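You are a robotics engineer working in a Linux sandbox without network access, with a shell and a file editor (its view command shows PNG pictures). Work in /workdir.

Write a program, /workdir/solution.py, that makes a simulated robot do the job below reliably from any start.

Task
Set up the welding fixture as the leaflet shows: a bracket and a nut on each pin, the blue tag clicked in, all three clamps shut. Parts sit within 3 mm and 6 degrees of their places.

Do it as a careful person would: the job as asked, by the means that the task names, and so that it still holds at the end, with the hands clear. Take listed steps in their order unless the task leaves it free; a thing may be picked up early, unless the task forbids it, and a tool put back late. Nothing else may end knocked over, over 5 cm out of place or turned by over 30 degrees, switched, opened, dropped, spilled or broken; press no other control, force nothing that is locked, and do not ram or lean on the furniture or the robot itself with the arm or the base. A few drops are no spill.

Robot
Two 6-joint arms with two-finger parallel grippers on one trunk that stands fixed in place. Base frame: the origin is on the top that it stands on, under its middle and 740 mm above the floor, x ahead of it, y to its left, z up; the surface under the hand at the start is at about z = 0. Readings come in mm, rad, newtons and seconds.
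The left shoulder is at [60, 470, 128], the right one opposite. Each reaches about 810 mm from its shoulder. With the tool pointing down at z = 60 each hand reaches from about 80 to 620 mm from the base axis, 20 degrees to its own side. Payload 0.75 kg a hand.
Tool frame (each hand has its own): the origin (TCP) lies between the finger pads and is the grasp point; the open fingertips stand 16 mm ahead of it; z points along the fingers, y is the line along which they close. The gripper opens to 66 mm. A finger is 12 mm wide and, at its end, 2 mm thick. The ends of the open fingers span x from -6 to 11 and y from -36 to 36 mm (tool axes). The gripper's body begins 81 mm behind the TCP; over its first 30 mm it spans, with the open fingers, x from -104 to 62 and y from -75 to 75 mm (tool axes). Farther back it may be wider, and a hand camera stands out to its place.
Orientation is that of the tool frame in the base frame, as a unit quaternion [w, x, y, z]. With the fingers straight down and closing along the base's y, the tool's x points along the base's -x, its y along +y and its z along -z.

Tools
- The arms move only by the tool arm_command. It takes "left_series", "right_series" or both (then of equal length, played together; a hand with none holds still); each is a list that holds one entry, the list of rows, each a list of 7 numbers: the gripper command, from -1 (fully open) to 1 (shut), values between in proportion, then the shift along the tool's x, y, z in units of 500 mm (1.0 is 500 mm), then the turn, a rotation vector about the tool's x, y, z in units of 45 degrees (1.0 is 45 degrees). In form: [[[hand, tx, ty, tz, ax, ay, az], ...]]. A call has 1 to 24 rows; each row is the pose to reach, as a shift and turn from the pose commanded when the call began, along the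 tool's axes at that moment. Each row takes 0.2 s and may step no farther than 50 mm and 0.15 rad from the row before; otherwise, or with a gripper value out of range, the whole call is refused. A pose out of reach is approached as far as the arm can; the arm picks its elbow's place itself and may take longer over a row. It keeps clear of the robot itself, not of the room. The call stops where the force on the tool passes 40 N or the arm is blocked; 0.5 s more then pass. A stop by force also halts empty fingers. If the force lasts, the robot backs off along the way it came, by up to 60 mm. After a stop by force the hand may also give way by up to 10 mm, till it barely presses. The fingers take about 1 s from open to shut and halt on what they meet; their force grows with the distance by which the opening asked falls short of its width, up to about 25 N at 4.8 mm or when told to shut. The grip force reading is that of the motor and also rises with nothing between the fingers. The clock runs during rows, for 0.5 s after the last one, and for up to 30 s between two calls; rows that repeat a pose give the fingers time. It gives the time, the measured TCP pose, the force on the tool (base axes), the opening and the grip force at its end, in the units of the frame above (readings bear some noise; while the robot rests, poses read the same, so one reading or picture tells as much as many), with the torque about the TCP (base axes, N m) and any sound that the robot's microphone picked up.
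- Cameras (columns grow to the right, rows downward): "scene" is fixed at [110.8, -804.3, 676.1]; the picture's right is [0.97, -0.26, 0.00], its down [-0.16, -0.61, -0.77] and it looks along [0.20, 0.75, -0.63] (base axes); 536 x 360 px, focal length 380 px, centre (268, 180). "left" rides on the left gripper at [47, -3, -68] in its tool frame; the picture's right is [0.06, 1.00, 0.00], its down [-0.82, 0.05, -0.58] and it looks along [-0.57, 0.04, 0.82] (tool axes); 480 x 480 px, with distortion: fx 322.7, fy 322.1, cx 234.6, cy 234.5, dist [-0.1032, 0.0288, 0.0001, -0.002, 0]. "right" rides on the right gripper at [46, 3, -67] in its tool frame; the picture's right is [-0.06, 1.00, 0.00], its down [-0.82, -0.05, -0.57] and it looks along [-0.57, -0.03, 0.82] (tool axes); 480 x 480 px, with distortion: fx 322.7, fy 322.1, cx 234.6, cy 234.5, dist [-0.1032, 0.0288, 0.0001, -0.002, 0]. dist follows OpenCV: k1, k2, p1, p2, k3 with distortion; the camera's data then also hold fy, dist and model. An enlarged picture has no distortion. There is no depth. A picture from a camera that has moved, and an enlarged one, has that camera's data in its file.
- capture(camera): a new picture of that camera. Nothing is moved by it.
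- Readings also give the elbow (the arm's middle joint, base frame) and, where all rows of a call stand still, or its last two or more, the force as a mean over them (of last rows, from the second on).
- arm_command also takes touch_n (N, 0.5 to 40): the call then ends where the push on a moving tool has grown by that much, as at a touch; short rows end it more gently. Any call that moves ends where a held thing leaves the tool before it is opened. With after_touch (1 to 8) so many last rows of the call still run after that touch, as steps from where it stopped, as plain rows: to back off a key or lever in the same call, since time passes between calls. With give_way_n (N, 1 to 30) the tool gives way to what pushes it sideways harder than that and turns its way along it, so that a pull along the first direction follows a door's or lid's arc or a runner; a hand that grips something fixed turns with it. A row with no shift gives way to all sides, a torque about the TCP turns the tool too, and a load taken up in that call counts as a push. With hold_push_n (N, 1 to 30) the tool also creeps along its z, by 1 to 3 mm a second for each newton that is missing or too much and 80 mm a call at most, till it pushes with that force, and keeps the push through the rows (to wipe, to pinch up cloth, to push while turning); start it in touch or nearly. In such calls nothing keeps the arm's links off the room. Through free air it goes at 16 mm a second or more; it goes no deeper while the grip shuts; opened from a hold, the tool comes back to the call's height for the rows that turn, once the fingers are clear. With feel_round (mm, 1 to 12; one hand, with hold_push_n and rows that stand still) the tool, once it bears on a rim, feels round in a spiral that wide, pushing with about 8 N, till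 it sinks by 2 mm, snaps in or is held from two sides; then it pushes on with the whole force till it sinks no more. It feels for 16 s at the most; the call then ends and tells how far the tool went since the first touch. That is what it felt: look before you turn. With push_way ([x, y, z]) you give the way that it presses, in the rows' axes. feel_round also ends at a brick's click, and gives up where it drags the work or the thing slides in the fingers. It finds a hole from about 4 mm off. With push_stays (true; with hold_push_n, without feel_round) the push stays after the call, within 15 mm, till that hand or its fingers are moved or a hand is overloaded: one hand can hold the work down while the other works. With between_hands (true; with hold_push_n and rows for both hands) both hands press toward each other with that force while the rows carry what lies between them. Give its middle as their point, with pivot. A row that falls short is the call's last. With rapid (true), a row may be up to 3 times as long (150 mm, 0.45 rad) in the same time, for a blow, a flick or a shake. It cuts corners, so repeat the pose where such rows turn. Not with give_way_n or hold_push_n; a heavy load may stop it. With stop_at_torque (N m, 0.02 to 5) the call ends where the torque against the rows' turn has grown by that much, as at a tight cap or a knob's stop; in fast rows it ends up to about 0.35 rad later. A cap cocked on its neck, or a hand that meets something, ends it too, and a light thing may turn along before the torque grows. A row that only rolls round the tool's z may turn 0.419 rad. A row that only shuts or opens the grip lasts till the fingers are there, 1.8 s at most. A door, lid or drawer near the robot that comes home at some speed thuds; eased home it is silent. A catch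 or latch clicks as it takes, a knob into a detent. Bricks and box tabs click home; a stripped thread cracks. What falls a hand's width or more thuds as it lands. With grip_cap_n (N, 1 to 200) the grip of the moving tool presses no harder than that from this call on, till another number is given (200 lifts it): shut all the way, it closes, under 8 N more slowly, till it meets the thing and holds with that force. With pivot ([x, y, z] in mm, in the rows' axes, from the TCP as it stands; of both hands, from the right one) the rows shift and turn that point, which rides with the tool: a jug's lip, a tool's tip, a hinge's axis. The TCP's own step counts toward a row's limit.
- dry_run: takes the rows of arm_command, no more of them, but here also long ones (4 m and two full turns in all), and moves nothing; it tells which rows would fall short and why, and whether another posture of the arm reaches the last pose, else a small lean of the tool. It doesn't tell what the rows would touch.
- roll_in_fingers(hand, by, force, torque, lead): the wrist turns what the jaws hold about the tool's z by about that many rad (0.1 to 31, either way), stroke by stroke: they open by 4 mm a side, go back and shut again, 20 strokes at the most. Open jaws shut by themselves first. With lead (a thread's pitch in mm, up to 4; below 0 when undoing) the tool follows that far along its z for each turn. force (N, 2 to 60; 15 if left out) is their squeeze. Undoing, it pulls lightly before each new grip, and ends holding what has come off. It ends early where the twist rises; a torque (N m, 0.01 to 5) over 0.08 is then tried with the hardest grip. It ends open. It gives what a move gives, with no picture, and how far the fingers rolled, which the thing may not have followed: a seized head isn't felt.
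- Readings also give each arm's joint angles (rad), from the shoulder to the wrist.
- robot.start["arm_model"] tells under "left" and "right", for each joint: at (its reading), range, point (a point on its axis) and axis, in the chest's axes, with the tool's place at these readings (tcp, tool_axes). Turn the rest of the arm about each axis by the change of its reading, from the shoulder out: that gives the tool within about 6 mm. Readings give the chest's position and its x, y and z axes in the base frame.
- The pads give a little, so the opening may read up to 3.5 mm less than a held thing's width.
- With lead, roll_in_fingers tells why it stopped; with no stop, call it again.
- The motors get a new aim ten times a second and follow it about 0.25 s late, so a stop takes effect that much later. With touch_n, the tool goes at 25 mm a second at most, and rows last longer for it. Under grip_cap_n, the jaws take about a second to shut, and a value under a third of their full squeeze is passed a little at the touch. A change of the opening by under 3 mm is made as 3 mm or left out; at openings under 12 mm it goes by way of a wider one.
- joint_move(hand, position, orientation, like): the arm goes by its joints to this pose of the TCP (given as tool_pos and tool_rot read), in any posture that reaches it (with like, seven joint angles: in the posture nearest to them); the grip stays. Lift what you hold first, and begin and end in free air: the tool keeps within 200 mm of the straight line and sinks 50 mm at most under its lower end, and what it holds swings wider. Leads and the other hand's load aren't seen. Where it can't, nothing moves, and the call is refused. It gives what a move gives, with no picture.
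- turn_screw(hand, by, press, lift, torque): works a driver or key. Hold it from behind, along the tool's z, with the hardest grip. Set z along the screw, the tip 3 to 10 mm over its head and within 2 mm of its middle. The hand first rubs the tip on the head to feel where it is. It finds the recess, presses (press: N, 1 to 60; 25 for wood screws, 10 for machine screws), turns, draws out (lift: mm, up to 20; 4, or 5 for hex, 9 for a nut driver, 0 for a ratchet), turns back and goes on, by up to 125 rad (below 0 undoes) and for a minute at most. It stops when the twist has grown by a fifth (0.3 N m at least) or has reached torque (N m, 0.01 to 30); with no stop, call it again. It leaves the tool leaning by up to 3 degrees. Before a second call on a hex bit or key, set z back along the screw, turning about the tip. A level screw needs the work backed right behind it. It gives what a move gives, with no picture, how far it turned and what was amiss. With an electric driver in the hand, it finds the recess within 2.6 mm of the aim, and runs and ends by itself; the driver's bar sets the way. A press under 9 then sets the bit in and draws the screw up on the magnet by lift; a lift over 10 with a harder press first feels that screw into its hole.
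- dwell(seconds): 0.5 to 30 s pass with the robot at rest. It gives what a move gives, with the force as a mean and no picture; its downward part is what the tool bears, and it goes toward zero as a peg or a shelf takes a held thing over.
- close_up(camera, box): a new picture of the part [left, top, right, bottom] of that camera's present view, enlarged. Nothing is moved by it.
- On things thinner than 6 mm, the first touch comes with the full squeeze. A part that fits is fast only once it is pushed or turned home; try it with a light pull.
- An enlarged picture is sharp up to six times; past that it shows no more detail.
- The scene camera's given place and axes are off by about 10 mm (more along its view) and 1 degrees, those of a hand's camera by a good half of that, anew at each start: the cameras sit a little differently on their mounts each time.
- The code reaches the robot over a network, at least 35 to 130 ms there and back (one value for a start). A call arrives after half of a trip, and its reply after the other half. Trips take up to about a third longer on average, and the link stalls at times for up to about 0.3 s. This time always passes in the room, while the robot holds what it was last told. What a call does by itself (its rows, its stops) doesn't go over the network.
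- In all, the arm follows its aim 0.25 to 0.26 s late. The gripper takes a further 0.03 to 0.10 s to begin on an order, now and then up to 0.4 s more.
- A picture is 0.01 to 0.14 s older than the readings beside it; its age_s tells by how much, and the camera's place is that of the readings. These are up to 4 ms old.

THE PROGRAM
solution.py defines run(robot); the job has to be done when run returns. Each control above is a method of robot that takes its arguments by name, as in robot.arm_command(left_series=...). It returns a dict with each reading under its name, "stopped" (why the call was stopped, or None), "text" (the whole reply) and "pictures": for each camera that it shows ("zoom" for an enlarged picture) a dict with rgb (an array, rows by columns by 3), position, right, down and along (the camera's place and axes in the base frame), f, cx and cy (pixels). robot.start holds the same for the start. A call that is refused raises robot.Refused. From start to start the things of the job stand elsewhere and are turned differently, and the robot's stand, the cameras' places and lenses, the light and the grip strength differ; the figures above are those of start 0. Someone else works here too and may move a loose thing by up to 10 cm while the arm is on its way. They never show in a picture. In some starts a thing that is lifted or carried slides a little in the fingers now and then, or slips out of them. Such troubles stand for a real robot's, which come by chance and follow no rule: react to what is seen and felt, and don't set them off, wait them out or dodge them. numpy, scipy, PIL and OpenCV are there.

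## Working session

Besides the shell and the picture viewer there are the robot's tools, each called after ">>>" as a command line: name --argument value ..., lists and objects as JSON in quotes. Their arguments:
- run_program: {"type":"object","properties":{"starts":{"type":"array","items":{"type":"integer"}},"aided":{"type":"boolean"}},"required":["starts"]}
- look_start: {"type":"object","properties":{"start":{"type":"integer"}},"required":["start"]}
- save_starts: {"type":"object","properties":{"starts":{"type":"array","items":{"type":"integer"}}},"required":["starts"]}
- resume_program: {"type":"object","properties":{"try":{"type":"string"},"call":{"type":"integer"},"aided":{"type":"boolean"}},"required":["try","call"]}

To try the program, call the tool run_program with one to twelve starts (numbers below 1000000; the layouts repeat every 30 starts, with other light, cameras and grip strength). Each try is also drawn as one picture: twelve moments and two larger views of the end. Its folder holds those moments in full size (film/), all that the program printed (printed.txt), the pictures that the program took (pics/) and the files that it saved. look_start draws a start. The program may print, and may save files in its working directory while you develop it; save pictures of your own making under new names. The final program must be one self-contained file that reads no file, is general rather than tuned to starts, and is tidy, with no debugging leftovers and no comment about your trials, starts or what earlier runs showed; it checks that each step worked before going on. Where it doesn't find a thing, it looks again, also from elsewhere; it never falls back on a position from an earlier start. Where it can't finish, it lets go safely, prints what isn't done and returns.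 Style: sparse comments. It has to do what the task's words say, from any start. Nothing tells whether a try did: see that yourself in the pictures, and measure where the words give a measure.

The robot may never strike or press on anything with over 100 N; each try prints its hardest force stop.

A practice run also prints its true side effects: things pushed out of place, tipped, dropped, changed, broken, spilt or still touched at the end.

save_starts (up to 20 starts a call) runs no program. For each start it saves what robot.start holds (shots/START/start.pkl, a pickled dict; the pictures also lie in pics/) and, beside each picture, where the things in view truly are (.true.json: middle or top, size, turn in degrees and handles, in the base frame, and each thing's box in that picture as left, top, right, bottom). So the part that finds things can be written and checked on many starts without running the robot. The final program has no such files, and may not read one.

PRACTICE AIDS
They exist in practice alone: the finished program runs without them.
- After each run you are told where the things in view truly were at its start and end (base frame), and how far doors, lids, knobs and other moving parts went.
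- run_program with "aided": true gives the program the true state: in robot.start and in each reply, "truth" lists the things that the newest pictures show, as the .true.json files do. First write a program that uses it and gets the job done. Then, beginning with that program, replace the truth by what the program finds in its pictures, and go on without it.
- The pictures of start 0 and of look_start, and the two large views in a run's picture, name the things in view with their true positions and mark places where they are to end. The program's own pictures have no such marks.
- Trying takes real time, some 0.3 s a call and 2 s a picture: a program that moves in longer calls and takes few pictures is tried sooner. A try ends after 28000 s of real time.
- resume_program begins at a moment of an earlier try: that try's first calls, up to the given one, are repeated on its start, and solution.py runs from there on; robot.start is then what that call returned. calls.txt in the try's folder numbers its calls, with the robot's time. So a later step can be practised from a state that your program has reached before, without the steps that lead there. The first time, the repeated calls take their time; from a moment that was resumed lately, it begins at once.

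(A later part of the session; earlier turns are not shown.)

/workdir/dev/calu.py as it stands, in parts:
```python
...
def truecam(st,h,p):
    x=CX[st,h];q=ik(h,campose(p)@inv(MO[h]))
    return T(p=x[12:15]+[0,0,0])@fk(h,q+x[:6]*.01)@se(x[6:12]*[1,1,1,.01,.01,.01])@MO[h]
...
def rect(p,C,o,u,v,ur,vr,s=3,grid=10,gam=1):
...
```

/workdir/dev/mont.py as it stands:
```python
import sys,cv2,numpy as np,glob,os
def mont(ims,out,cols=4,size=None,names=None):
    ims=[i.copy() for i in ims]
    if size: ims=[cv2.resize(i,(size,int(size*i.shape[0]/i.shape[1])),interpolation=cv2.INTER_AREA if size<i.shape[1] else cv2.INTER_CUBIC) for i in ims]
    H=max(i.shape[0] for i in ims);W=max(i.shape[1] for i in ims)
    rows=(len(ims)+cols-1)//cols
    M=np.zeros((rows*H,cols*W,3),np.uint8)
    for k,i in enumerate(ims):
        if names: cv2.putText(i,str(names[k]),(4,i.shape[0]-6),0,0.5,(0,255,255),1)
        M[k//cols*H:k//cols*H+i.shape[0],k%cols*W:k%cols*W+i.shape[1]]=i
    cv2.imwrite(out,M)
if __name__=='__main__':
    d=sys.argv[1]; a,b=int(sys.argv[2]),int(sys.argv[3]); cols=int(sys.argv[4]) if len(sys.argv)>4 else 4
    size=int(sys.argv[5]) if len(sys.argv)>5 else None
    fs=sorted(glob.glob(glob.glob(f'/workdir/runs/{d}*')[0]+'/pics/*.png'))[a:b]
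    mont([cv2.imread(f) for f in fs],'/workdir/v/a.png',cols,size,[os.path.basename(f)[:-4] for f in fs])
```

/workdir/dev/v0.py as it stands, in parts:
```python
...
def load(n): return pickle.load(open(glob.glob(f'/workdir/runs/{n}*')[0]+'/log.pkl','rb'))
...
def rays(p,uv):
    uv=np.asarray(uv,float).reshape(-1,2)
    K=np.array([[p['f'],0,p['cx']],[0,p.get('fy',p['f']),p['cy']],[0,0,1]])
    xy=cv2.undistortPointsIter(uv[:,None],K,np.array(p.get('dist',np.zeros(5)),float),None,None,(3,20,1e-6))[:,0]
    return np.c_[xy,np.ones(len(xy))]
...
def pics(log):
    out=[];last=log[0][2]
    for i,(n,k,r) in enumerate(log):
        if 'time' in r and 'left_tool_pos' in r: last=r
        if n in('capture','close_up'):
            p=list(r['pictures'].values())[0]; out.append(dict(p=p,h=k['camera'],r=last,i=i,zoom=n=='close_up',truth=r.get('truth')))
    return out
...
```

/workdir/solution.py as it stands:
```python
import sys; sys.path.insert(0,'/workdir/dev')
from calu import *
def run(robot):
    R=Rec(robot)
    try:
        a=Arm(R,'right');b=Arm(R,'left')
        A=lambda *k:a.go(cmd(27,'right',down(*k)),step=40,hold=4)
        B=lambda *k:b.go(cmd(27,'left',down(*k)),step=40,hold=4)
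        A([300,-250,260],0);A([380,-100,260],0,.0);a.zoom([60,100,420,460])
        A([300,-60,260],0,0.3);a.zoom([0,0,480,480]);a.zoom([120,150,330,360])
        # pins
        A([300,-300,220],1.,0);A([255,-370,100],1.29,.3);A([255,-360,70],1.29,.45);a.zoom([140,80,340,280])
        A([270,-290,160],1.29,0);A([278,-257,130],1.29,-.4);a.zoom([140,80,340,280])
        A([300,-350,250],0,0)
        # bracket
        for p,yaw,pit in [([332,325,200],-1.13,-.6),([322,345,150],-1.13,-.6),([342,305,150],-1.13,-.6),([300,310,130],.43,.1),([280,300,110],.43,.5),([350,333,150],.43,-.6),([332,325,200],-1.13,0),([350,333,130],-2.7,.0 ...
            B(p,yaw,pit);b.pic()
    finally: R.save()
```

```bash
cd /workdir; cat dev/cal2.py dev/cal3.py; cat v/layouts.txt | head -100; ls start0/pics shots/0 shots/0/pics; ls v
```

```text
from v0 import *
from scipy.optimize import least_squares
D=[o for o in pickle.load(open('cal1.pkl','rb')) if o['m']<.22 and o['n']>110 and o['q'][2]>.45]
for o in D:
    o['mount']=inv(o['tool'])@o['C0']
MO={h:None for h in SH}
for h in SH:
    ms=[o['mount'] for o in D if o['h']==h];MO[h]=T(Ro.from_matrix([m[:3,:3] for m in ms]).mean().as_matrix(),np.mean([m[:3,3] for m in ms],0));0 and print(h,MO[h].round(4).tolist(),np.std([m[:3,3] for m in ms],0), rv(MO[h][:3,:3]).round(5).tolist())
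G={}
for o in D:
    G.setdefault((o['st'],o['h']),[]).append(o)
for k,os in G.items():
    mo=T(MO[k[1]][:3,:3],np.mean([o['mount'][:3,3] for o in os],0))
    for o in os:
        mo=MO[k[1]];o['mo']=mo;o['qf']=ik(o['h'],o['C0']@inv(mo));o['tau']=gravity(o['h'],o['qf']);o['dir']=np.sign(o['q']-o['qprev'])
        o['W']=np.linalg.cholesky(np.linalg.inv(np.linalg.inv(o['H'])*.3**2+np.diag([.2**2]*3+[.0008**2]*3))).T
    0 and print(k,len(os),mo[:3,3],np.std([o['mount'][:3,3] for o in os],0),np.std([o['qf']-o['q'] for o in os],0)*1000)
0 and print(np.percentile([o['tau'] for o in D],[5,50,95],axis=0))
def resid(os,x,terms):
    out=[]
    for o in os:
        q=o['qf']+x[:6]*.01;k=15
        for t in terms:
            q=q+x[k:k+6]*.01*{'c':o['tau'],'b':np.tanh(o['tau']/.03),'d':o['dir'],'s':o['qf']-[0,0,1.5,0,1.5,0]}[t];k+=6
        M=T(p=x[12:15])@fk(o['h'],q)@se(x[6:12]*[1,1,1,.01,.01,.01])@o['mo'];E=inv(o['C'])@M
        out.append(np.r_[E[:3,3],rv(E[:3,:3])])
    return np.array(out)

def fit(os,terms,base=3):
    sg=np.r_[[3]*6,[5]*3,[1]*3,[base]*3,[1]*6*len(terms)];x=0*sg
    W=np.array([o['W'] for o in os])
    f=lambda x:np.einsum('nij,nj->ni',W,resid(os,x,terms))
    for it in range(10):
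        r=f(x)
        if it<3 or it==6: J=np.stack([(f(x+e*1e-3)-r)/1e-3 for e in np.eye(len(x))],-1)
        c=(r**2).sum(1);w=1/(1+c/max(12,np.median(c)))**2
        H=np.einsum('nij,n,nik->jk',J,w,J)+np.diag(1/sg**2);x=x-np.linalg.solve(H,np.einsum('nij,n,ni->j',J,w,r)+x/sg**2)
    return x,resid(os,x,terms),(f(x)**2).sum(1),np.sqrt(np.diag(np.linalg.inv(H)))
import sys
np.set_printoptions(precision=1)
if __name__=='__main__':
  for terms in sys.argv[1:]:
    terms=terms.strip('-');print('terms',terms)
    for k,os in G.items():
        x,e,c,sd=fit(os,terms);g=c<40
        print(k[0],k[1][0],g.sum(),len(g),'chi',c[g].mean().round(1),'rms',e[g,:3].std(0),np.degrees(e[g,3:].std(0))*10,'off',x[:6],'cam',x[6:12],'base',x[12:15],(x[15:]*10).round().astype(int))
    print(sd)
from cal2 import *
out={}
for k,os in G.items():
    x,e,c,sd=fit(os,'',base=10);out[k]=x
    print(k,x, (c<40).sum(), c[c<40].mean())
pickle.dump((out,MO),open('calx.pkl','wb'))
== 0 L [287.9, 35.3, 241.1] R [275.8, -222.8, 305.3] cam [ 110.8 -804.3  676.1] 379.9
    black locating [(260, -212, -85), (320, -206, -85), (380, -200, -85)]
    blue data tag [(442, -185, 43)]
    bracket blank [(349, 367, -105), (473, 296, 103)]
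    copper electro [(330, -324, 168), (506, -18, -39), (240, -444, -102)]
    middle red cla [(454, 50, 0)]
    white rest blo [(130, -66, 174), (172, -178, -83), (484, -268, 106)]
== 1 L [396.8, 470.7, 291.6] R [363.6, -380.0, 296.1] cam [ -66.2  475.8 1037.6] 369.0
    black locating [(324, -368, -106), (382, -385, -106), (439, -401, -106)]
    blue data tag [(524, -309, -138)]
    bracket blank [(242, 133, -8), (224, 264, 152), (433, 204, 70)]
    copper electro [(376, -459, 162), (121, -268, -176), (219, -482, 7)]
    white rest blo [(507, -566, 132), (118, -331, 146), (523, -446, 86)]
== 2 L [395.8, 469.9, 204.2] R [261.6, -327.0, 363.0] cam [-243.2  479.1  867.6] 404.5
    black locating [(249, -272, -114), (304, -296, -114), (359, -320, -114)]
    blue data tag [(342, -404, -59)]
    bracket blank [(174, 325, -101), (276, 279, -94), (522, 298, 160)]
    copper electro [(153, -367, -147), (266, -391, 103), (437, -257, 67)]
    white rest blo [(542, -411, 10), (295, -495, 36), (153, -229, -30)]
== 3 L [396.2, 470.5, 238.9] R [321.1, -267.6, 243.7] cam [-170.7  665.   813.3] 409.7
    black locating [(236, -151, -95), (296, -156, -95), (356, -161, -95)]
    blue data tag [(169, 17, 168)]
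    bracket blank [(131, 185, -86), (280, 382, -78), (410, 427, 69)]
    copper electro [(293, -446, -43), (77, -199, -126), (146, -167, -171)]
    white rest blo [(255, -299, -41), (512, -191, 151), (189, -289, 89)]
== 4 L [396.8, 470.2, 295.2] R [379.2, -416.7, 299.7] cam [-223.4  596.8  754.3] 439.8
    black locating [(243, -284, -79), (302, -272, -79), (361, -261, -79)]
    blue data tag [(315, -494, -30)]
    bracket blank [(205, 322, 107), (362, 307, -80), (506, 347, -136)]
    copper electro [(426, -249, 136), (440, -382, -118), (297, -387, -120)]
    white rest blo [(118, -176, -34), (495, -267, 81), (184, -360, -155)]
== 5 L [396.4, 470.1, 204.7] R [395.7, -470.4, 205.1] cam [ -50.  -546.3  982.2] 413.4
    black locating [(288, -268, -102), (346, -280, -102), (405, -292, -102)]
    bracket blank [(102, 247, -72), (273, 303, 64), (525, 294, -3)]
    copper electro [(386, -501, 102), (144, -44, -9), (196, -200, 66)]
    white rest blo [(271, -512, 20), (105, -332, 81), (173, -283, -111)]
== 6 L [348.0, 67.4, 240.6] R [339.4, -244.5, 243.2] cam [ -22.8 -167.7 1133.5] 458.6
    black locating [(248, -209, -98), (307, -217, -98)]
    blue data tag [(407, -150, 83)]
    bracket blank [(185, 345, 12), (388, 481, -135), (444, 205, 84)]
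    copper electro [(417, -314, -112), (277, -473, -159), (324, -351, 28)]
    middle red cla [(404, 50, 0)]
    white rest blo [(517, -199, -20), (47, -173, -82), (405, -220, 117)]
== 7 L [288.9, 30.5, 240.6] R [302.5, -184.2, 243.6] cam [-331.   603.  1153.2] 494.5
    black locating [(245, -148, -90), (305, -148, -90), (365, -148, -90)]
    blue data tag [(401, -362, 37)]
    bracket blank [(325, 385, -117), (136, 214, -83), (475, 419, -84)]
    copper electro [(401, -255, -88), (168, -32, -150), (556, -162, 3)]
    white rest blo [(171, -195, -62), (207, -321, -71), (452, -174, -81)]
== 8 L [396.1, 469.4, 273.4] R [298.9, -409.3, 277.2] cam [-489.  -831.4  885. ] 494.5
    black locating [(209, -343, -98), (269, -351, -98), (328, -360, -98)]
    blue data tag [(123, -312, 32)]
    bracket blank [(225, 308, -176), (390, 141, 21), (107, 1, 101)]
    copper electro [(396, -497, 94), (104, -222, -36), (128, -150, 177)]
    white rest blo [(269, -447, -147), (566, -338, 15), (434, -348, 36)]
== 9 L [287.2, 44.3, 265.9] R [303.2, -183.7, 243.4] cam [  30.9  240.  1095.8] 326.6
    black locating [(287, -145, -91), (347, -146, -91), (407, -147, -91)]
    bracket blank [(57, 264, -111), (316, 402, -73), (554, 337, -15)]
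    copper electro [(126, 28, 87), (403, -214, -153), (237, -352, -84)]
    white rest blo [(71, -122, 52), (490, -264, -16), (313, -279, 76)]
== 10 L [346.3, 76.3, 240.8] R [320.1, -269.6, 295.6] cam [ -86.3 -376.6 1467.8] 494.5
    black locating [(249, -243, -103), (307, -256, -103), (366, -269, -103)]
    blue data tag [(497, 45, 21)]
    bracket blank [(167, 311, -107), (289, 296, -98), (491, 349, 135)]
    copper electro [(87, -75, -171), (524, -201, 155), (372, -377, -92)]
    white rest blo [(95, -250, 11), (359, -511, 49), (555, -304, 108)]
== 11 L [288.6, 29.3, 241.2] R [318.7, -271.7, 272.5] cam [-264.5  730.8  859. ] 487.7
    black locating [(245, -148, -90), (305, -148, -90), (365, -148, -90)]
    blue data tag [(186, -173, 109)]
    bracket blank [(62, 256, -152), (319, 371, -84), (483, 513, -90)]
    copper electro [(425, -364, -54), (243, -303, 108), (496, -124, 17)]
    white rest blo [(353, -353, -50), (288, -221, 102), (469, -268, -8)]
== 12 L [349.6, 61.4, 240.7] R [307.1, -284.7, 317.3] cam [-249.7 -463.5  956.8] 400.0
    black locating [(283, -245, -88), (343, -243, -88), (403, -242, -88)]
    blue data tag [(157, 16, -68)]
    bracket blank [(60, 276, 157), (208, 363, -94), (360, 406, 71)]
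    copper electro [(93, -170, -56), (133, -69, -134), (257, -308, 33)]
    white rest blo [(461, -148, -17), (141, -294, 23), (613, -322, 11)]
== 13 L [288.2, 35.9, 279.2] R [356.2, -219.2, 243.1] cam [-280.2 -488.2  816.5] 461.9
    black locating [(251, -143, -88), (311, -140, -88), (371, -138, -88)]
    blue data tag [(292, -216, -38)]
    bracket blank [(90, 230, 41), (265, 405, -66), (475, 423, 111)]
    copper electro [(190, -55, -102), (345, -297, -41), (253, -351, 173)]
    white rest blo [(458, -180, -9), (432, -301, 12), (147, -173, 137)]
== 14 L [289.1, 25.4, 240.3] R [365.8, -365.3, 282.5] cam [-109.2 -475.7  916.6] 432.5
    black locating [(307, -245, -105), (365, -261, -105), (423, -276, -105)]
    blue data tag [(624, -211, -51)]
    bracket blank [(181, 266, -48), (360, 301, -77), (486, 200, 88)]
    copper electro [(206, -283, 72), (505, -188, -15)]
    middle red cla [(454, 0, 0)]
    white rest blo [(507, -359, 91), (381, -360, -61), (108, -98, 76)]
== 15 L [288.5, 31.3, 241.5] R [407.3, -412.8, 244.1] cam [-238.2 -505.7  890.9] 431.1
    black locating [(243, -247, -83), (302, -240, -83), (362, -232, -83)]
    blue data tag [(493, -66, -129)]
    bracket blank [(90, 280, -139), (327, 290, -88), (480, 365, -173)]
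    copper electro [(137, -191, 147), (435, -251, 12), (165, -359, 32)]
    white rest blo [(223, -422, -1), (585, -334, -2), (376, -360, -69)]
== 16 L [288.3, 35.5, 273.4] R [270.6, -229.0, 313.8] cam [-100.5  609.8  934.2] 345.8
    black locating [(186, -160, -91), (246, -161, -91), (306, -162, -91)]
    blue data tag [(418, -362, 84)]
shots/0:
pics
start.pkl

shots/0/pics:
000_left.json
000_left.png
000_left.true.json
000_right.json
000_right.png
000_right.true.json
000_scene.json
000_scene.png
000_scene.true.json

start0/pics:
000_left.json
000_left.png
000_right.json
000_right.png
000_scene.json
000_scene.png
a.png
b.png
layouts.txt
m_left0.png
m_left1.png
m_right0.png
m_right1.png
m_scene0.png
m_scene1.png
m_scene2.png
```

View /workdir/start0/pics/000_scene.png

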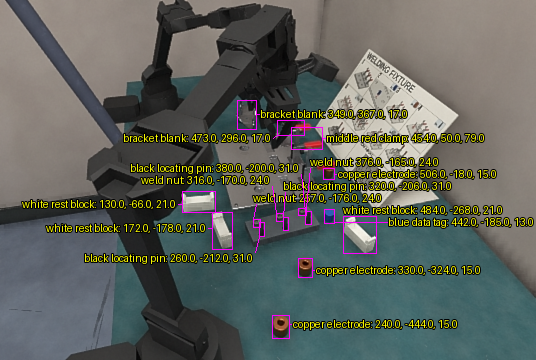

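```bash
cd /workdir; ls runs/010_start27/pics/*.png | head -40; python3 dev/mont.py 010 0 3 3 480
```

```text
runs/010_start27/pics/000_left.png
runs/010_start27/pics/000_right.png
runs/010_start27/pics/000_scene.png
runs/010_start27/pics/006_zoom.png
runs/010_start27/pics/008_zoom.png
runs/010_start27/pics/009_zoom.png
runs/010_start27/pics/014_zoom.png
runs/010_start27/pics/018_zoom.png
runs/010_start27/pics/022_left.png
runs/010_start27/pics/024_left.png
runs/010_start27/pics/027_left.png
runs/010_start27/pics/029_left.png
runs/010_start27/pics/032_left.png
runs/010_start27/pics/034_left.png
runs/010_start27/pics/037_left.png
runs/010_start27/pics/039_left.png
runs/010_start27/pics/042_left.png
runs/010_start27/pics/044_left.png
runs/010_start27/pics/047_left.png
runs/010_start27/pics/049_left.png
runs/010_start27/pics/053_left.png
runs/010_start27/pics/055_left.png
```

View /workdir/v/a.png

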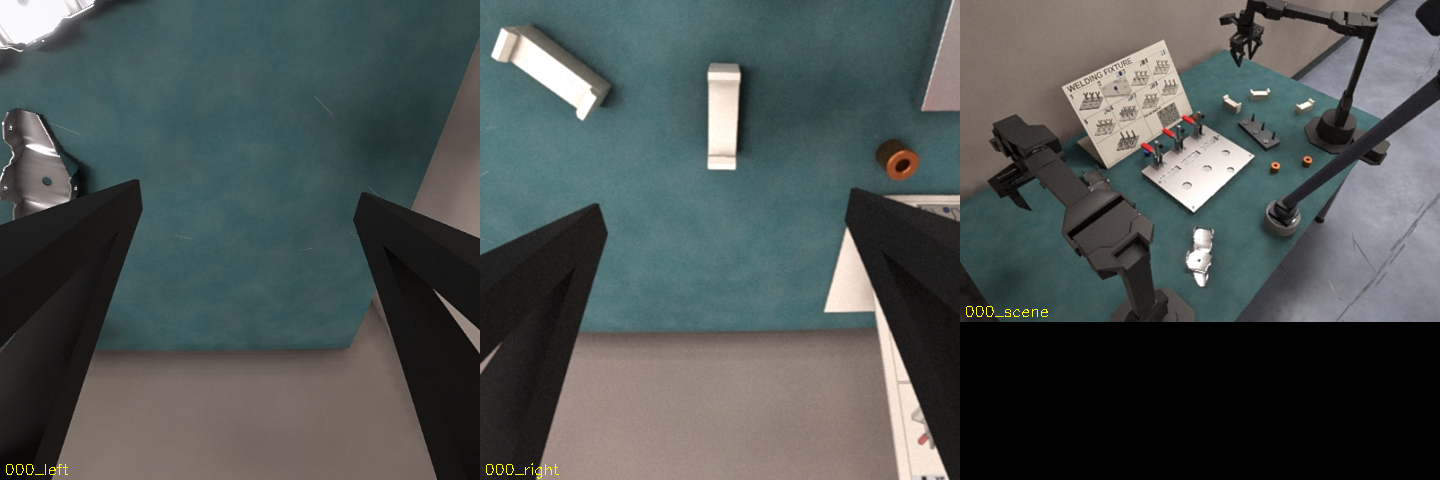

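```bash
cd /workdir; python3 dev/mont.py 010 3 8 3 480; cp v/a.png v/b.png; python3 dev/mont.py 010 8 22 4 400
```

```text
(no output)
```

View /workdir/v/b.png

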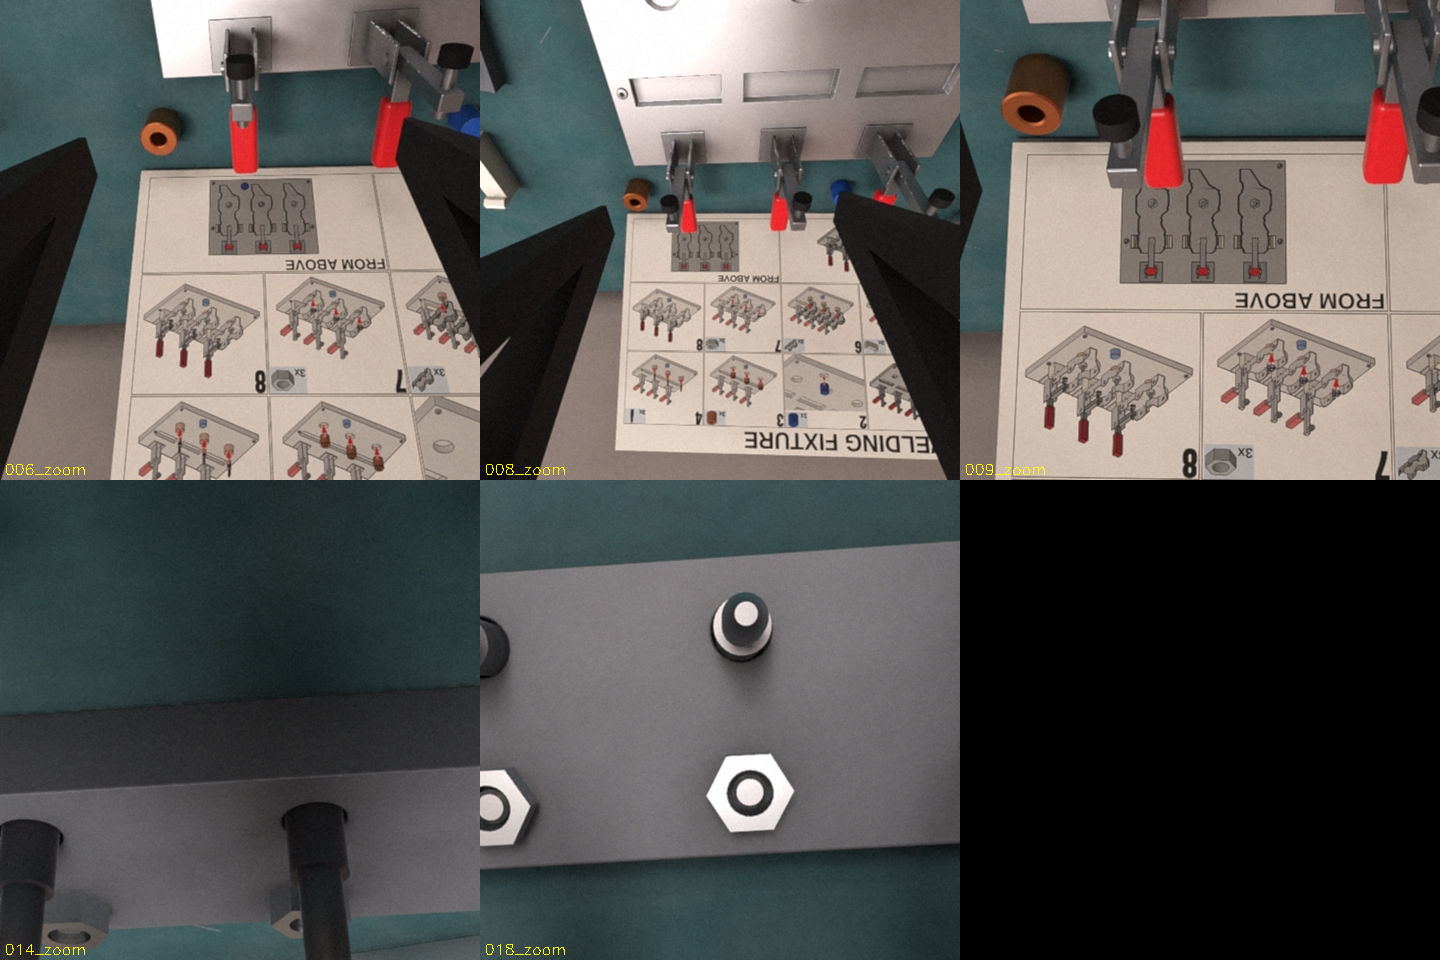

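View /workdir/v/a.png

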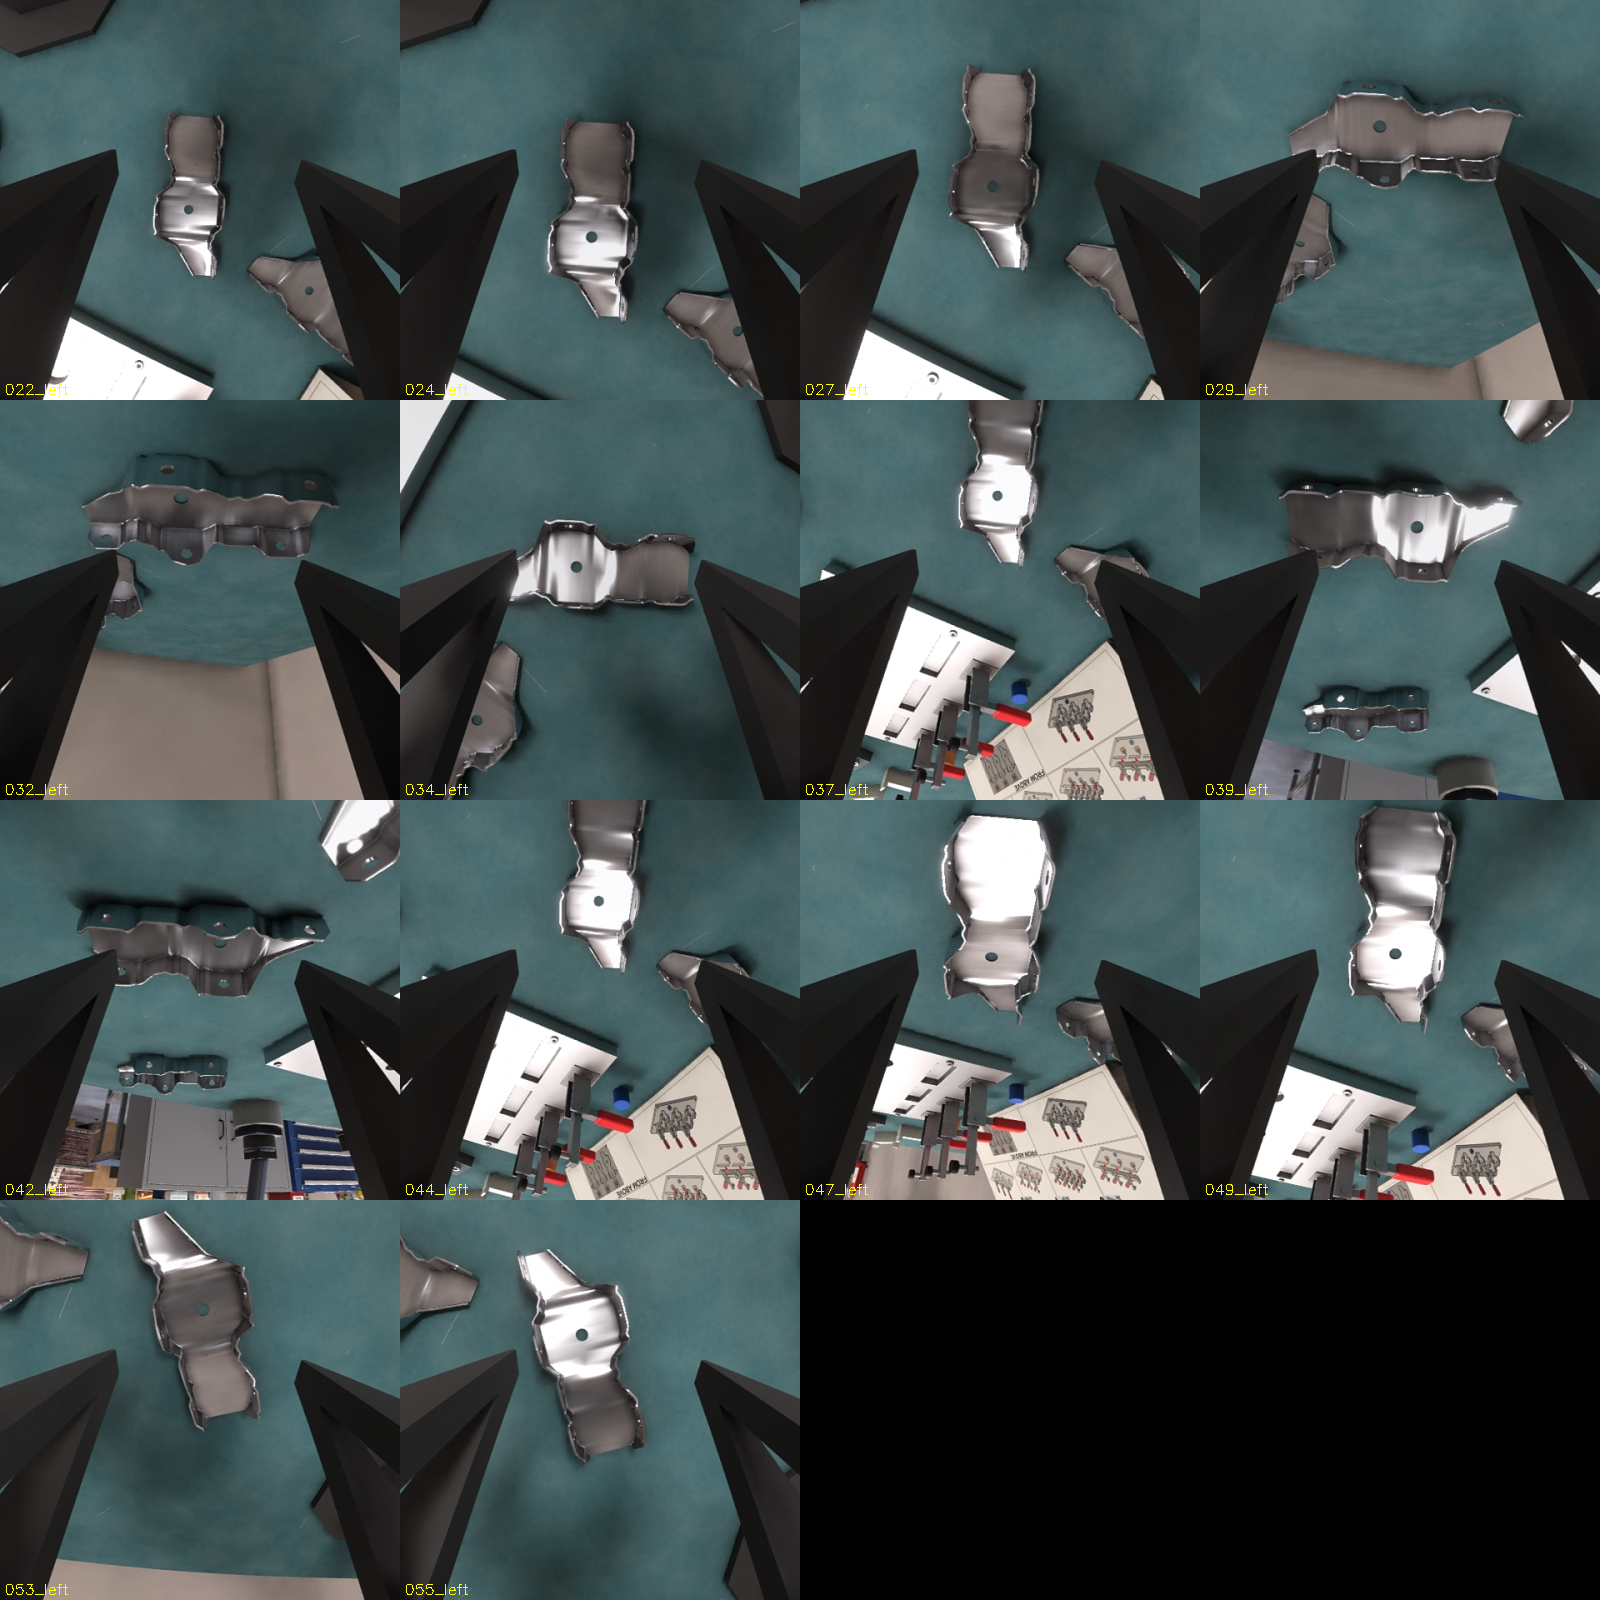

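```bash
cd /workdir/dev; cat > b1.py <<'E'
from calu import *
P=[o for o in pics(load('010')) if o['h']=='left']
Cs=[truecam(27,'left',o['p']) for o in P]
# hole clicks in 400px montage coordinates
H={0:(188,209),1:(591,237),2:(992,186),3:(1379,126),4:(181,497),5:(576,567),6:(997,495),7:(1417,526),9:(598,901),10:(991,957),11:(1395,954),12:(202,1310),13:(581,1335)}
A=np.zeros((3,3));b=np.zeros(3);L=[]
for i,(u,v) in H.items():
    uv=(np.array([u%400,v%400])+.5)*1.2-.5
    d=rays(P[i]['p'],uv)[0]@Cs[i][:3,:3].T;d/=np.linalg.norm(d);M=np.eye(3)-np.outer(d,d);A+=M;b+=M@Cs[i][:3,3];L.append((M,Cs[i][:3,3]))
X=np.linalg.solve(A,b);print(X)
for M,c in L:print(M@(X-c))
yaw=np.radians(-65)
B=T(rz(yaw),[X[0],X[1],0])
pickle.dump((B,Cs),open('b1.pkl','wb'))
ims=[rect(P[i]['p'],inv(B)@Cs[i],[0,0,X[2]],ex,ey,(-110,90),(-45,45),4,gam=.7) for i in (0,1,2,5,12,13)]
mont(ims,'../v/a.png',2)
E
python3 b1.py
```

```text
[333.5  310.67   4.81]
[ 0.2   0.23 -0.01]
[-0.26  0.13 -0.04]
[0.13 0.08 0.  ]
[ 0.09 -0.15  0.01]
[ 1.04 -0.65  0.66]
[-0.54  0.42  0.01]
[ 0.28 -0.1   0.05]
[-0.29  0.11  0.06]
[ 0.26  0.57 -0.1 ]
[-0.46  0.3  -0.45]
[-0.3   0.08 -0.11]
[ 0.11 -0.61 -0.13]
[-0.26 -0.4   0.03]
```

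View /workdir/v/a.png

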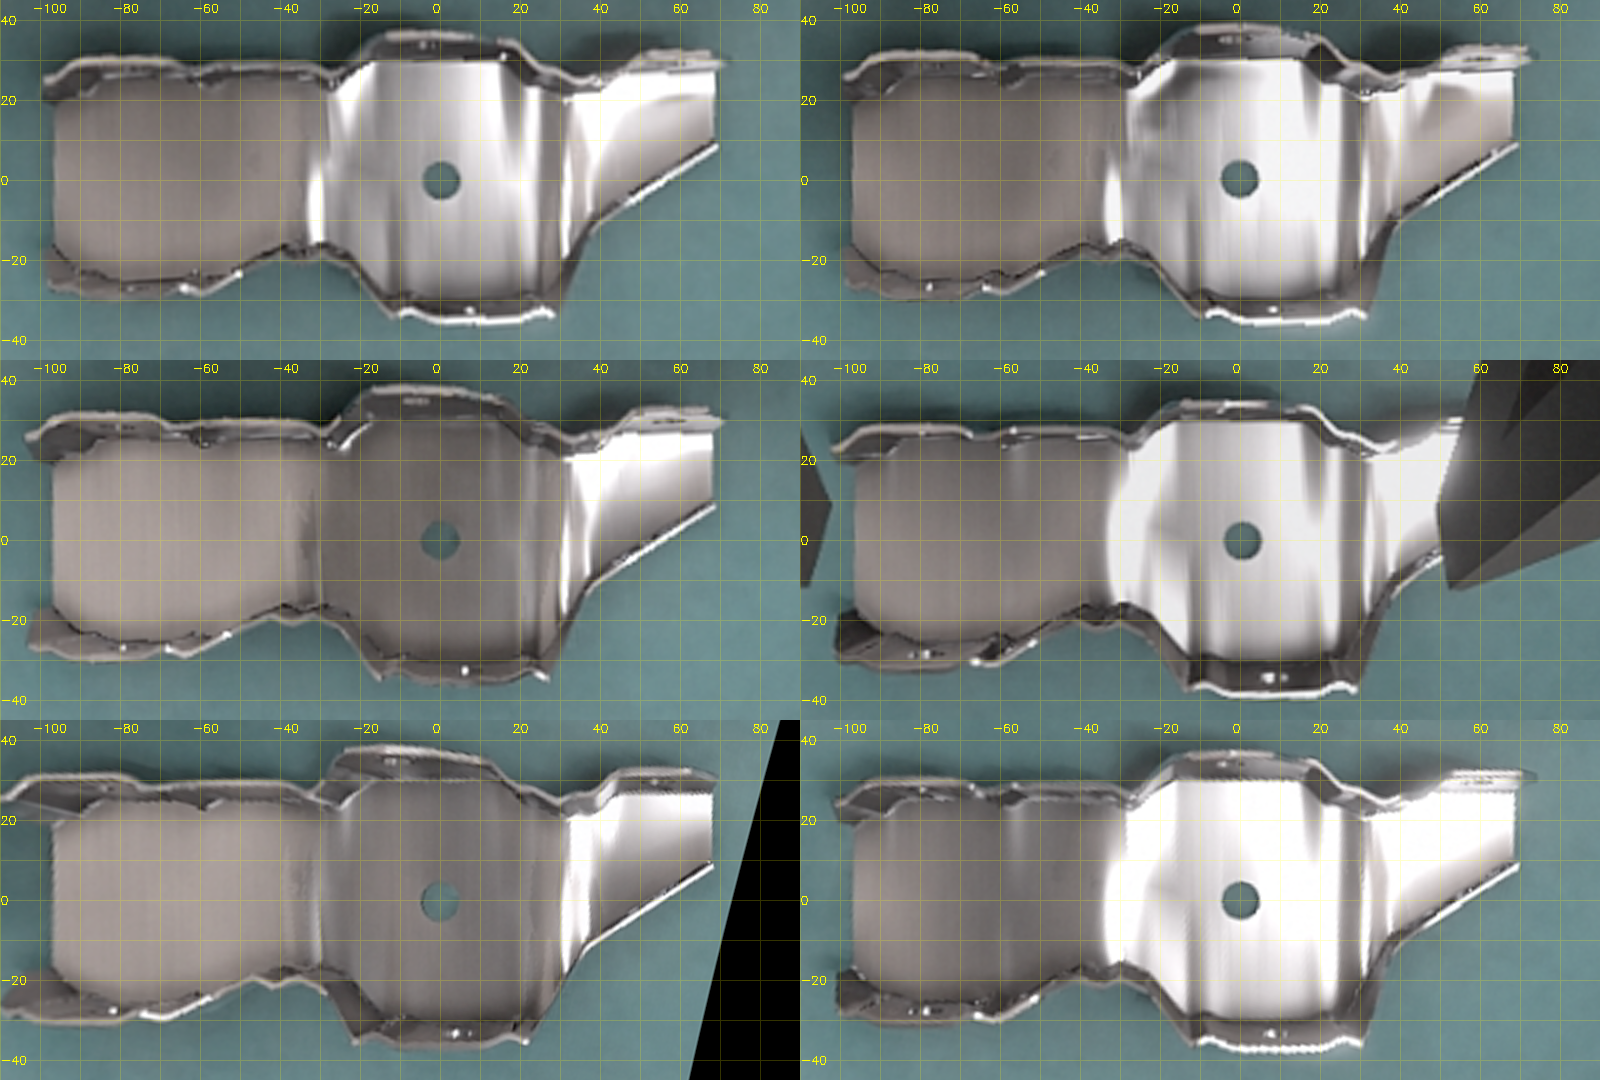

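```bash
cd /workdir/dev; cat > b2.py <<'E'
from calu import *
P=[o for o in pics(load('010')) if o['h']=='left']
B,Cs=pickle.load(open('b1.pkl','rb'))
for i in range(14):print(i,(inv(B)@Cs[i])[:3,3])
ims=[rect(P[i]['p'],inv(B)@Cs[i],[0,y,0],ex,ez,(-110,90),(-10,45),4,gam=.55) for i,y in ((4,28),(8,28),(4,-26),(8,-26),(4,32),(8,32),(4,-32),(8,-32))]
mont(ims,'../v/a.png',2)
E
python3 b2.py
```

```text
0 [-18.13  -2.41 282.12]
1 [-35.38  -3.42 230.46]
2 [  5.64  -4.27 231.28]
3 [ -3.56 -86.57 186.99]
4 [  -5.16 -130.18  140.74]
5 [ -6.11  19.65 231.68]
6 [-60.8   -2.35 262.17]
7 [-21.05  73.49 198.53]
8 [-22.91 133.64 156.69]
9 [-62.41  -1.91 256.96]
10 [-142.37   -0.03  156.41]
11 [-94.11  -5.44 193.83]
12 [ 44.84  -1.56 209.13]
13 [-18.87   6.   218.03]
```

View /workdir/v/a.png

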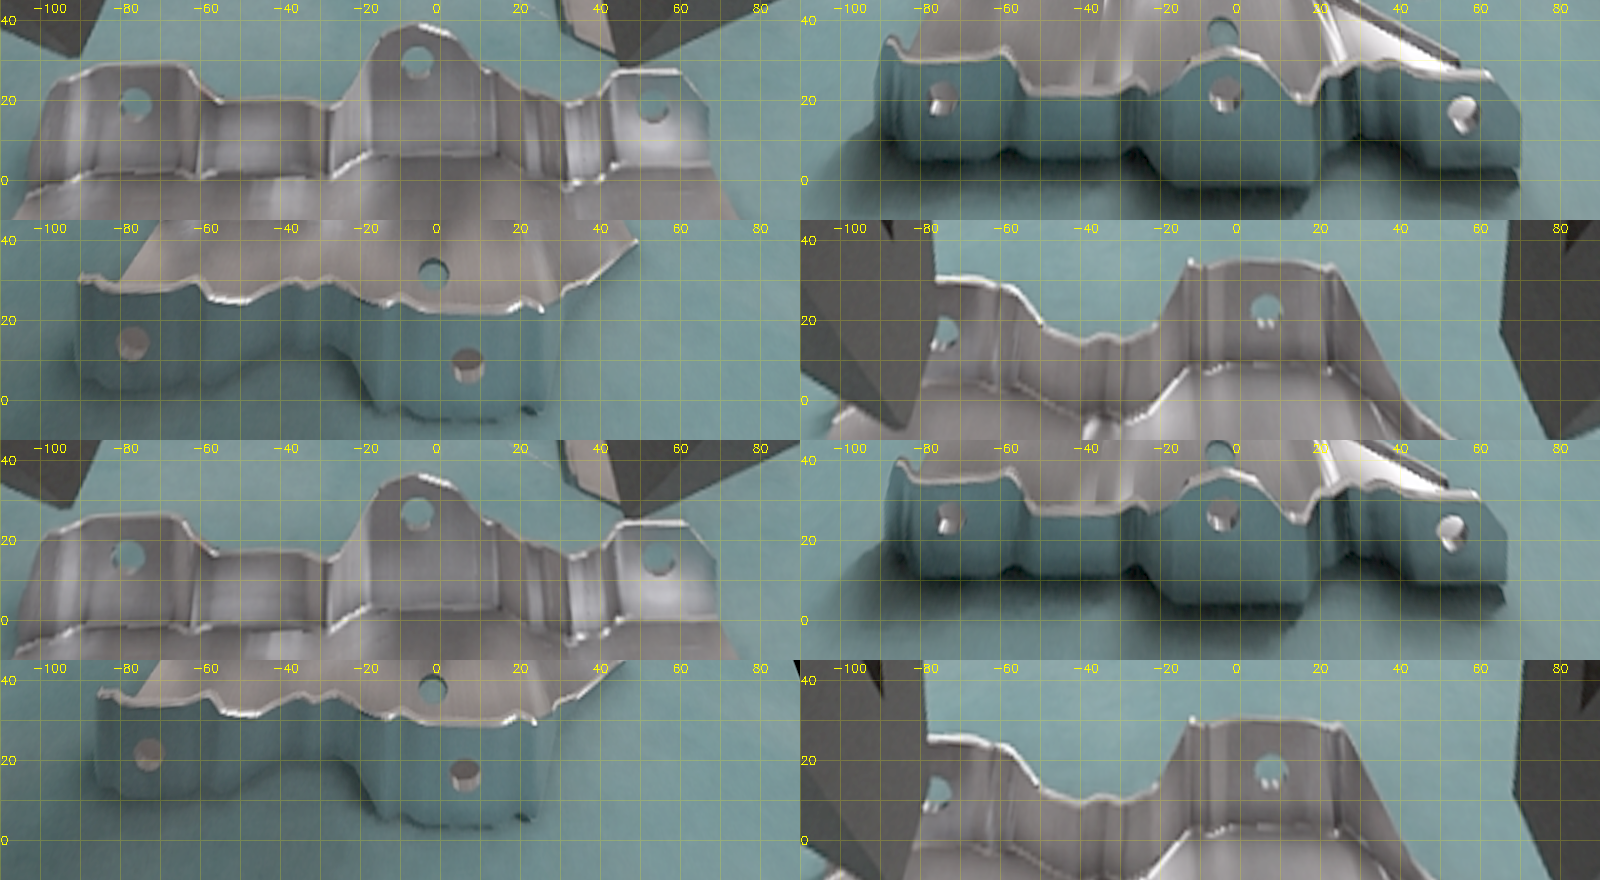

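```bash
cd /workdir/dev; cat fr1.py; cat fr2.py; ls ../runs/007_start6 ../runs/008_start27; cat ../runs/007_start6/solution.py 2>/dev/null | head -60; python3 - <<'E'
from v0 import *
L=load('010')
for n,k,r in L[3:6]:
    print(n,{a:b for a,b in r.items() if a not in('pictures','text')})
p=pics(L)[6]['p'];print({a:b for a,b in p.items() if a!='rgb'})
E
```

```text
from v0 import *
np.set_printoptions(precision=1)
for st in (27,21,23,14):
    log=load(f'007_start{st}')
    for h in('left','right'):
        E=[];Dq=[];Tq=[];F=[];prev=None
        for i,(n,k,r) in enumerate(log):
            if n=='note' and k.get('h')==h:
                qc=ik(h,k['C']);rr=log[i-1][2]
                if qc is None: continue
                qm=joints(rr,h)
                if prev is not None and log[i+1][0]=='capture':
                    back=ik(h,prev@T(Rv(rv((inv(prev)@k['C'])[:3,:3])*.93),(inv(prev)@k['C'])[:3,3]*.93))
                    E.append(qc-qm);Dq.append(qc-back);Tq.append(gravity(h,qm))
                    J=jac(h,qm);J[:3]/=1000;F.append(J.T@np.r_[rr[h+'_wrist_force'],rr[h+'_ft_torque']])
                prev=k['C']
        E=np.array(E)*1000;Dq=np.array(Dq);Tq=np.array(Tq);F=np.array(F);o=[];o2=[]
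        for j in range(6):
            ok=abs(Dq[:,j])>.002;A=np.c_[np.sign(Dq[:,j]),np.ones(len(E))][ok]
            c=np.linalg.lstsq(A,E[ok,j],rcond=None)[0];o.append(f'{c[0]:5.1f} {c[1]:5.1f} ({np.std(A@c-E[ok,j]):.1f})')
            c=np.polyfit(E[:,j],F[:,j],1);o2.append(f'{c[0]*1000:5.0f} {c[1]:5.2f} ({np.std(np.polyval(c,E[:,j])-F[:,j]):.2f})')
        print(st,h[0],' | '.join(o));print('    ',' | '.join(o2))
        if st==27 and h=='right':
            for e,d,t in zip(E,Dq,Tq):print(e,(d*1000).round().astype(int),t[1:5])
from v0 import *
np.set_printoptions(precision=1)
log=load('008');h='right'
for n,k,r in log:
    if 'time' in r: last=r
    if n=='note' and 'k' in k:
        print(k['k'],last['time'],((k['q']-joints(last,h))*1000).round().astype(int),np.array(last[h+'_tool_pos'])-fk(h,k['q'])[:3,3],last[h+'_tool_pos'],last[h+'_wrist_force'])
../runs/007_start6:
calls.txt
film
film.png
log.pkl
pics
printed.txt
solution.py

../runs/008_start27:
calls.txt
film
film.png
log.pkl
pics
printed.txt
solution.py
import sys; sys.path.insert(0,'/workdir/dev')
from plate import *
def run(robot):
    R=Rec(robot); rng=np.random.default_rng(1)
    try:
        A={'right':Arm(R,'right'),'left':Arm(R,'left')};sg={'right':-1,'left':1}
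        views=[]
        for h in ['left','right']:
            a=A[h];s=sg[h];M=a.C.copy();M[2,3]=330;a.go(M)
            a.go(down([280,s*300,330],-s*.7),step=45)
        for h in ['left','right']:
            a=A[h];s=sg[h]
            a.go(down([260,s*110,330],-s*.9,-.1),step=45);p=a.pic();views.append((p,campose(p)))
            a.go(down([280,s*330,330],-s*.7),step=45)
        b=find_plate(views);print(b);R.note(plate=b)
        for h in ['left','right']:
            a=A[h];s=sg[h];n=0
            while n<22:
                yaw=-s*rng.uniform(-.5,2.6);pit=rng.uniform(-.35,.45);roll=rng.uniform(-.25,.25)
                tgt=np.array([b[1]+rng.uniform(-30,60),b[2]+rng.uniform(-110,110),20])
                M=down([0,0,0],yaw,pit,roll);d=M[:3,:3]@[-.3,0,.95];z=rng.uniform(150,290)
                M[:3,3]=tgt-d*(z+48)/-d[2]-M[:3,:3]@[47,0,-68]
                q=ik(h,M)
                if q is None or q[2]<.55 or (q<LO+.1).any() or (q>HI-.1).any() or M[0,3]>b[1]+70 or M[0,3]<170 or M[2,3]<150: continue
                a.go(M,step=45,hold=2);a.pic();n+=1
            a.go(down([280,s*330,330],-s*.7),step=45)
    finally: R.save()
arm_command {'stopped': None, 'time': 3.7, 'left_tool_pos': [396.4, 469.8, 237.6], 'left_tool_rot': [-0.006, -0.001, 1.0, 0.002], 'left_wrist_force': [-0.5, -0.7, 0.9], 'left_mean force': [-0.79, -0.08, 1.99], 'left_ft_torque': [-0.02, -0.08, 0.01], 'left_gripper_width': 66.0, 'left_gripper_force': 0.1, 'left_joint angles': [0.002, -0.068, 0.0, 1.62, -0.003, 1.604, 0.003], 'left_elbow': [98.9, 470.0, 431.0], 'right_tool_pos': [306.5, -250.6, 251.0], 'right_tool_rot': [-0.03, -0.001, 1.0, -0.002], 'right_wrist_force': [6.7, 5.6, 1.7], 'right_mean force': [6.31, 5.24, 2.46], 'right_ft_torque': [0.15, -0.2, -0.01], 'right_gripper_width': 66.0, 'right_gripper_force':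 0.1, 'right_joint angles': [0.705, -0.063, 0.0, 1.569, 0.038, 1.684, 0.705], 'right_elbow': [91.0, -443.9, 431.1], "right joints allow a turn about the tool's z of": [2.269, -3.665], 'chest position': [0.1, -0.1, 128.2], 'chest axes': [[1.0, 0.0, 0.0], [0.0, 1.0, 0.0], [0.0, 0.0, 1.0]]}
note {}
arm_command {'stopped': None, 'time': 6.0, 'left_tool_pos': [396.3, 469.8, 237.1], 'left_tool_rot': [-0.007, -0.001, 1.0, 0.002], 'left_wrist_force': [-2.3, 0.1, 1.7], 'left_mean force': [-1.03, 0.22, 1.41], 'left_ft_torque': [0.02, -0.01, -0.01], 'left_gripper_width': 66.0, 'left_gripper_force': 0.0, 'left_joint angles': [0.002, -0.068, 0.0, 1.62, -0.003, 1.604, 0.003], 'left_elbow': [98.9, 470.0, 431.0], 'right_tool_pos': [388.8, -105.7, 254.5], 'right_tool_rot': [-0.027, -0.007, 1.0, -0.002], 'right_wrist_force': [-10.5, -11.0, -8.4], 'right_mean force': [-8.7, -10.11, -6.92], 'right_ft_torque': [0.18, -0.19, 0.0], 'right_gripper_width': 66.0, 'right_gripper_force': 0.0, 'right_joint angles': [0.822, 0.614, 0.0, 0.564, 0.04, 2.004, 0.824], 'right_elbow': [211.0, -308.1, 339.0], "right joints allow a turn about the tool's z of": [2.094, -3.84], 'chest position': [0.1, -0.1, 128.2], 'chest axes': [[1.0, 0.0, 0.0], [0.0, 1.0, 0.0], [0.0, 0.0, 1.0]]}
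{'position': array([322.9, 343.5, 222.8]), 'right': array([ 0.88,  0.48, -0.03]), 'down': array([ 0.48, -0.88,  0.03]), 'along': array([-0.01, -0.04, -1.  ]), 'f': 322.7, 'cx': 234.6, 'cy': 234.5, 'fy': 322.1, 'dist': array([-0.1 ,  0.03,  0.  , -0.  ,  0.  ]), 'model': 'radial', 'age_s': 0.04}
```

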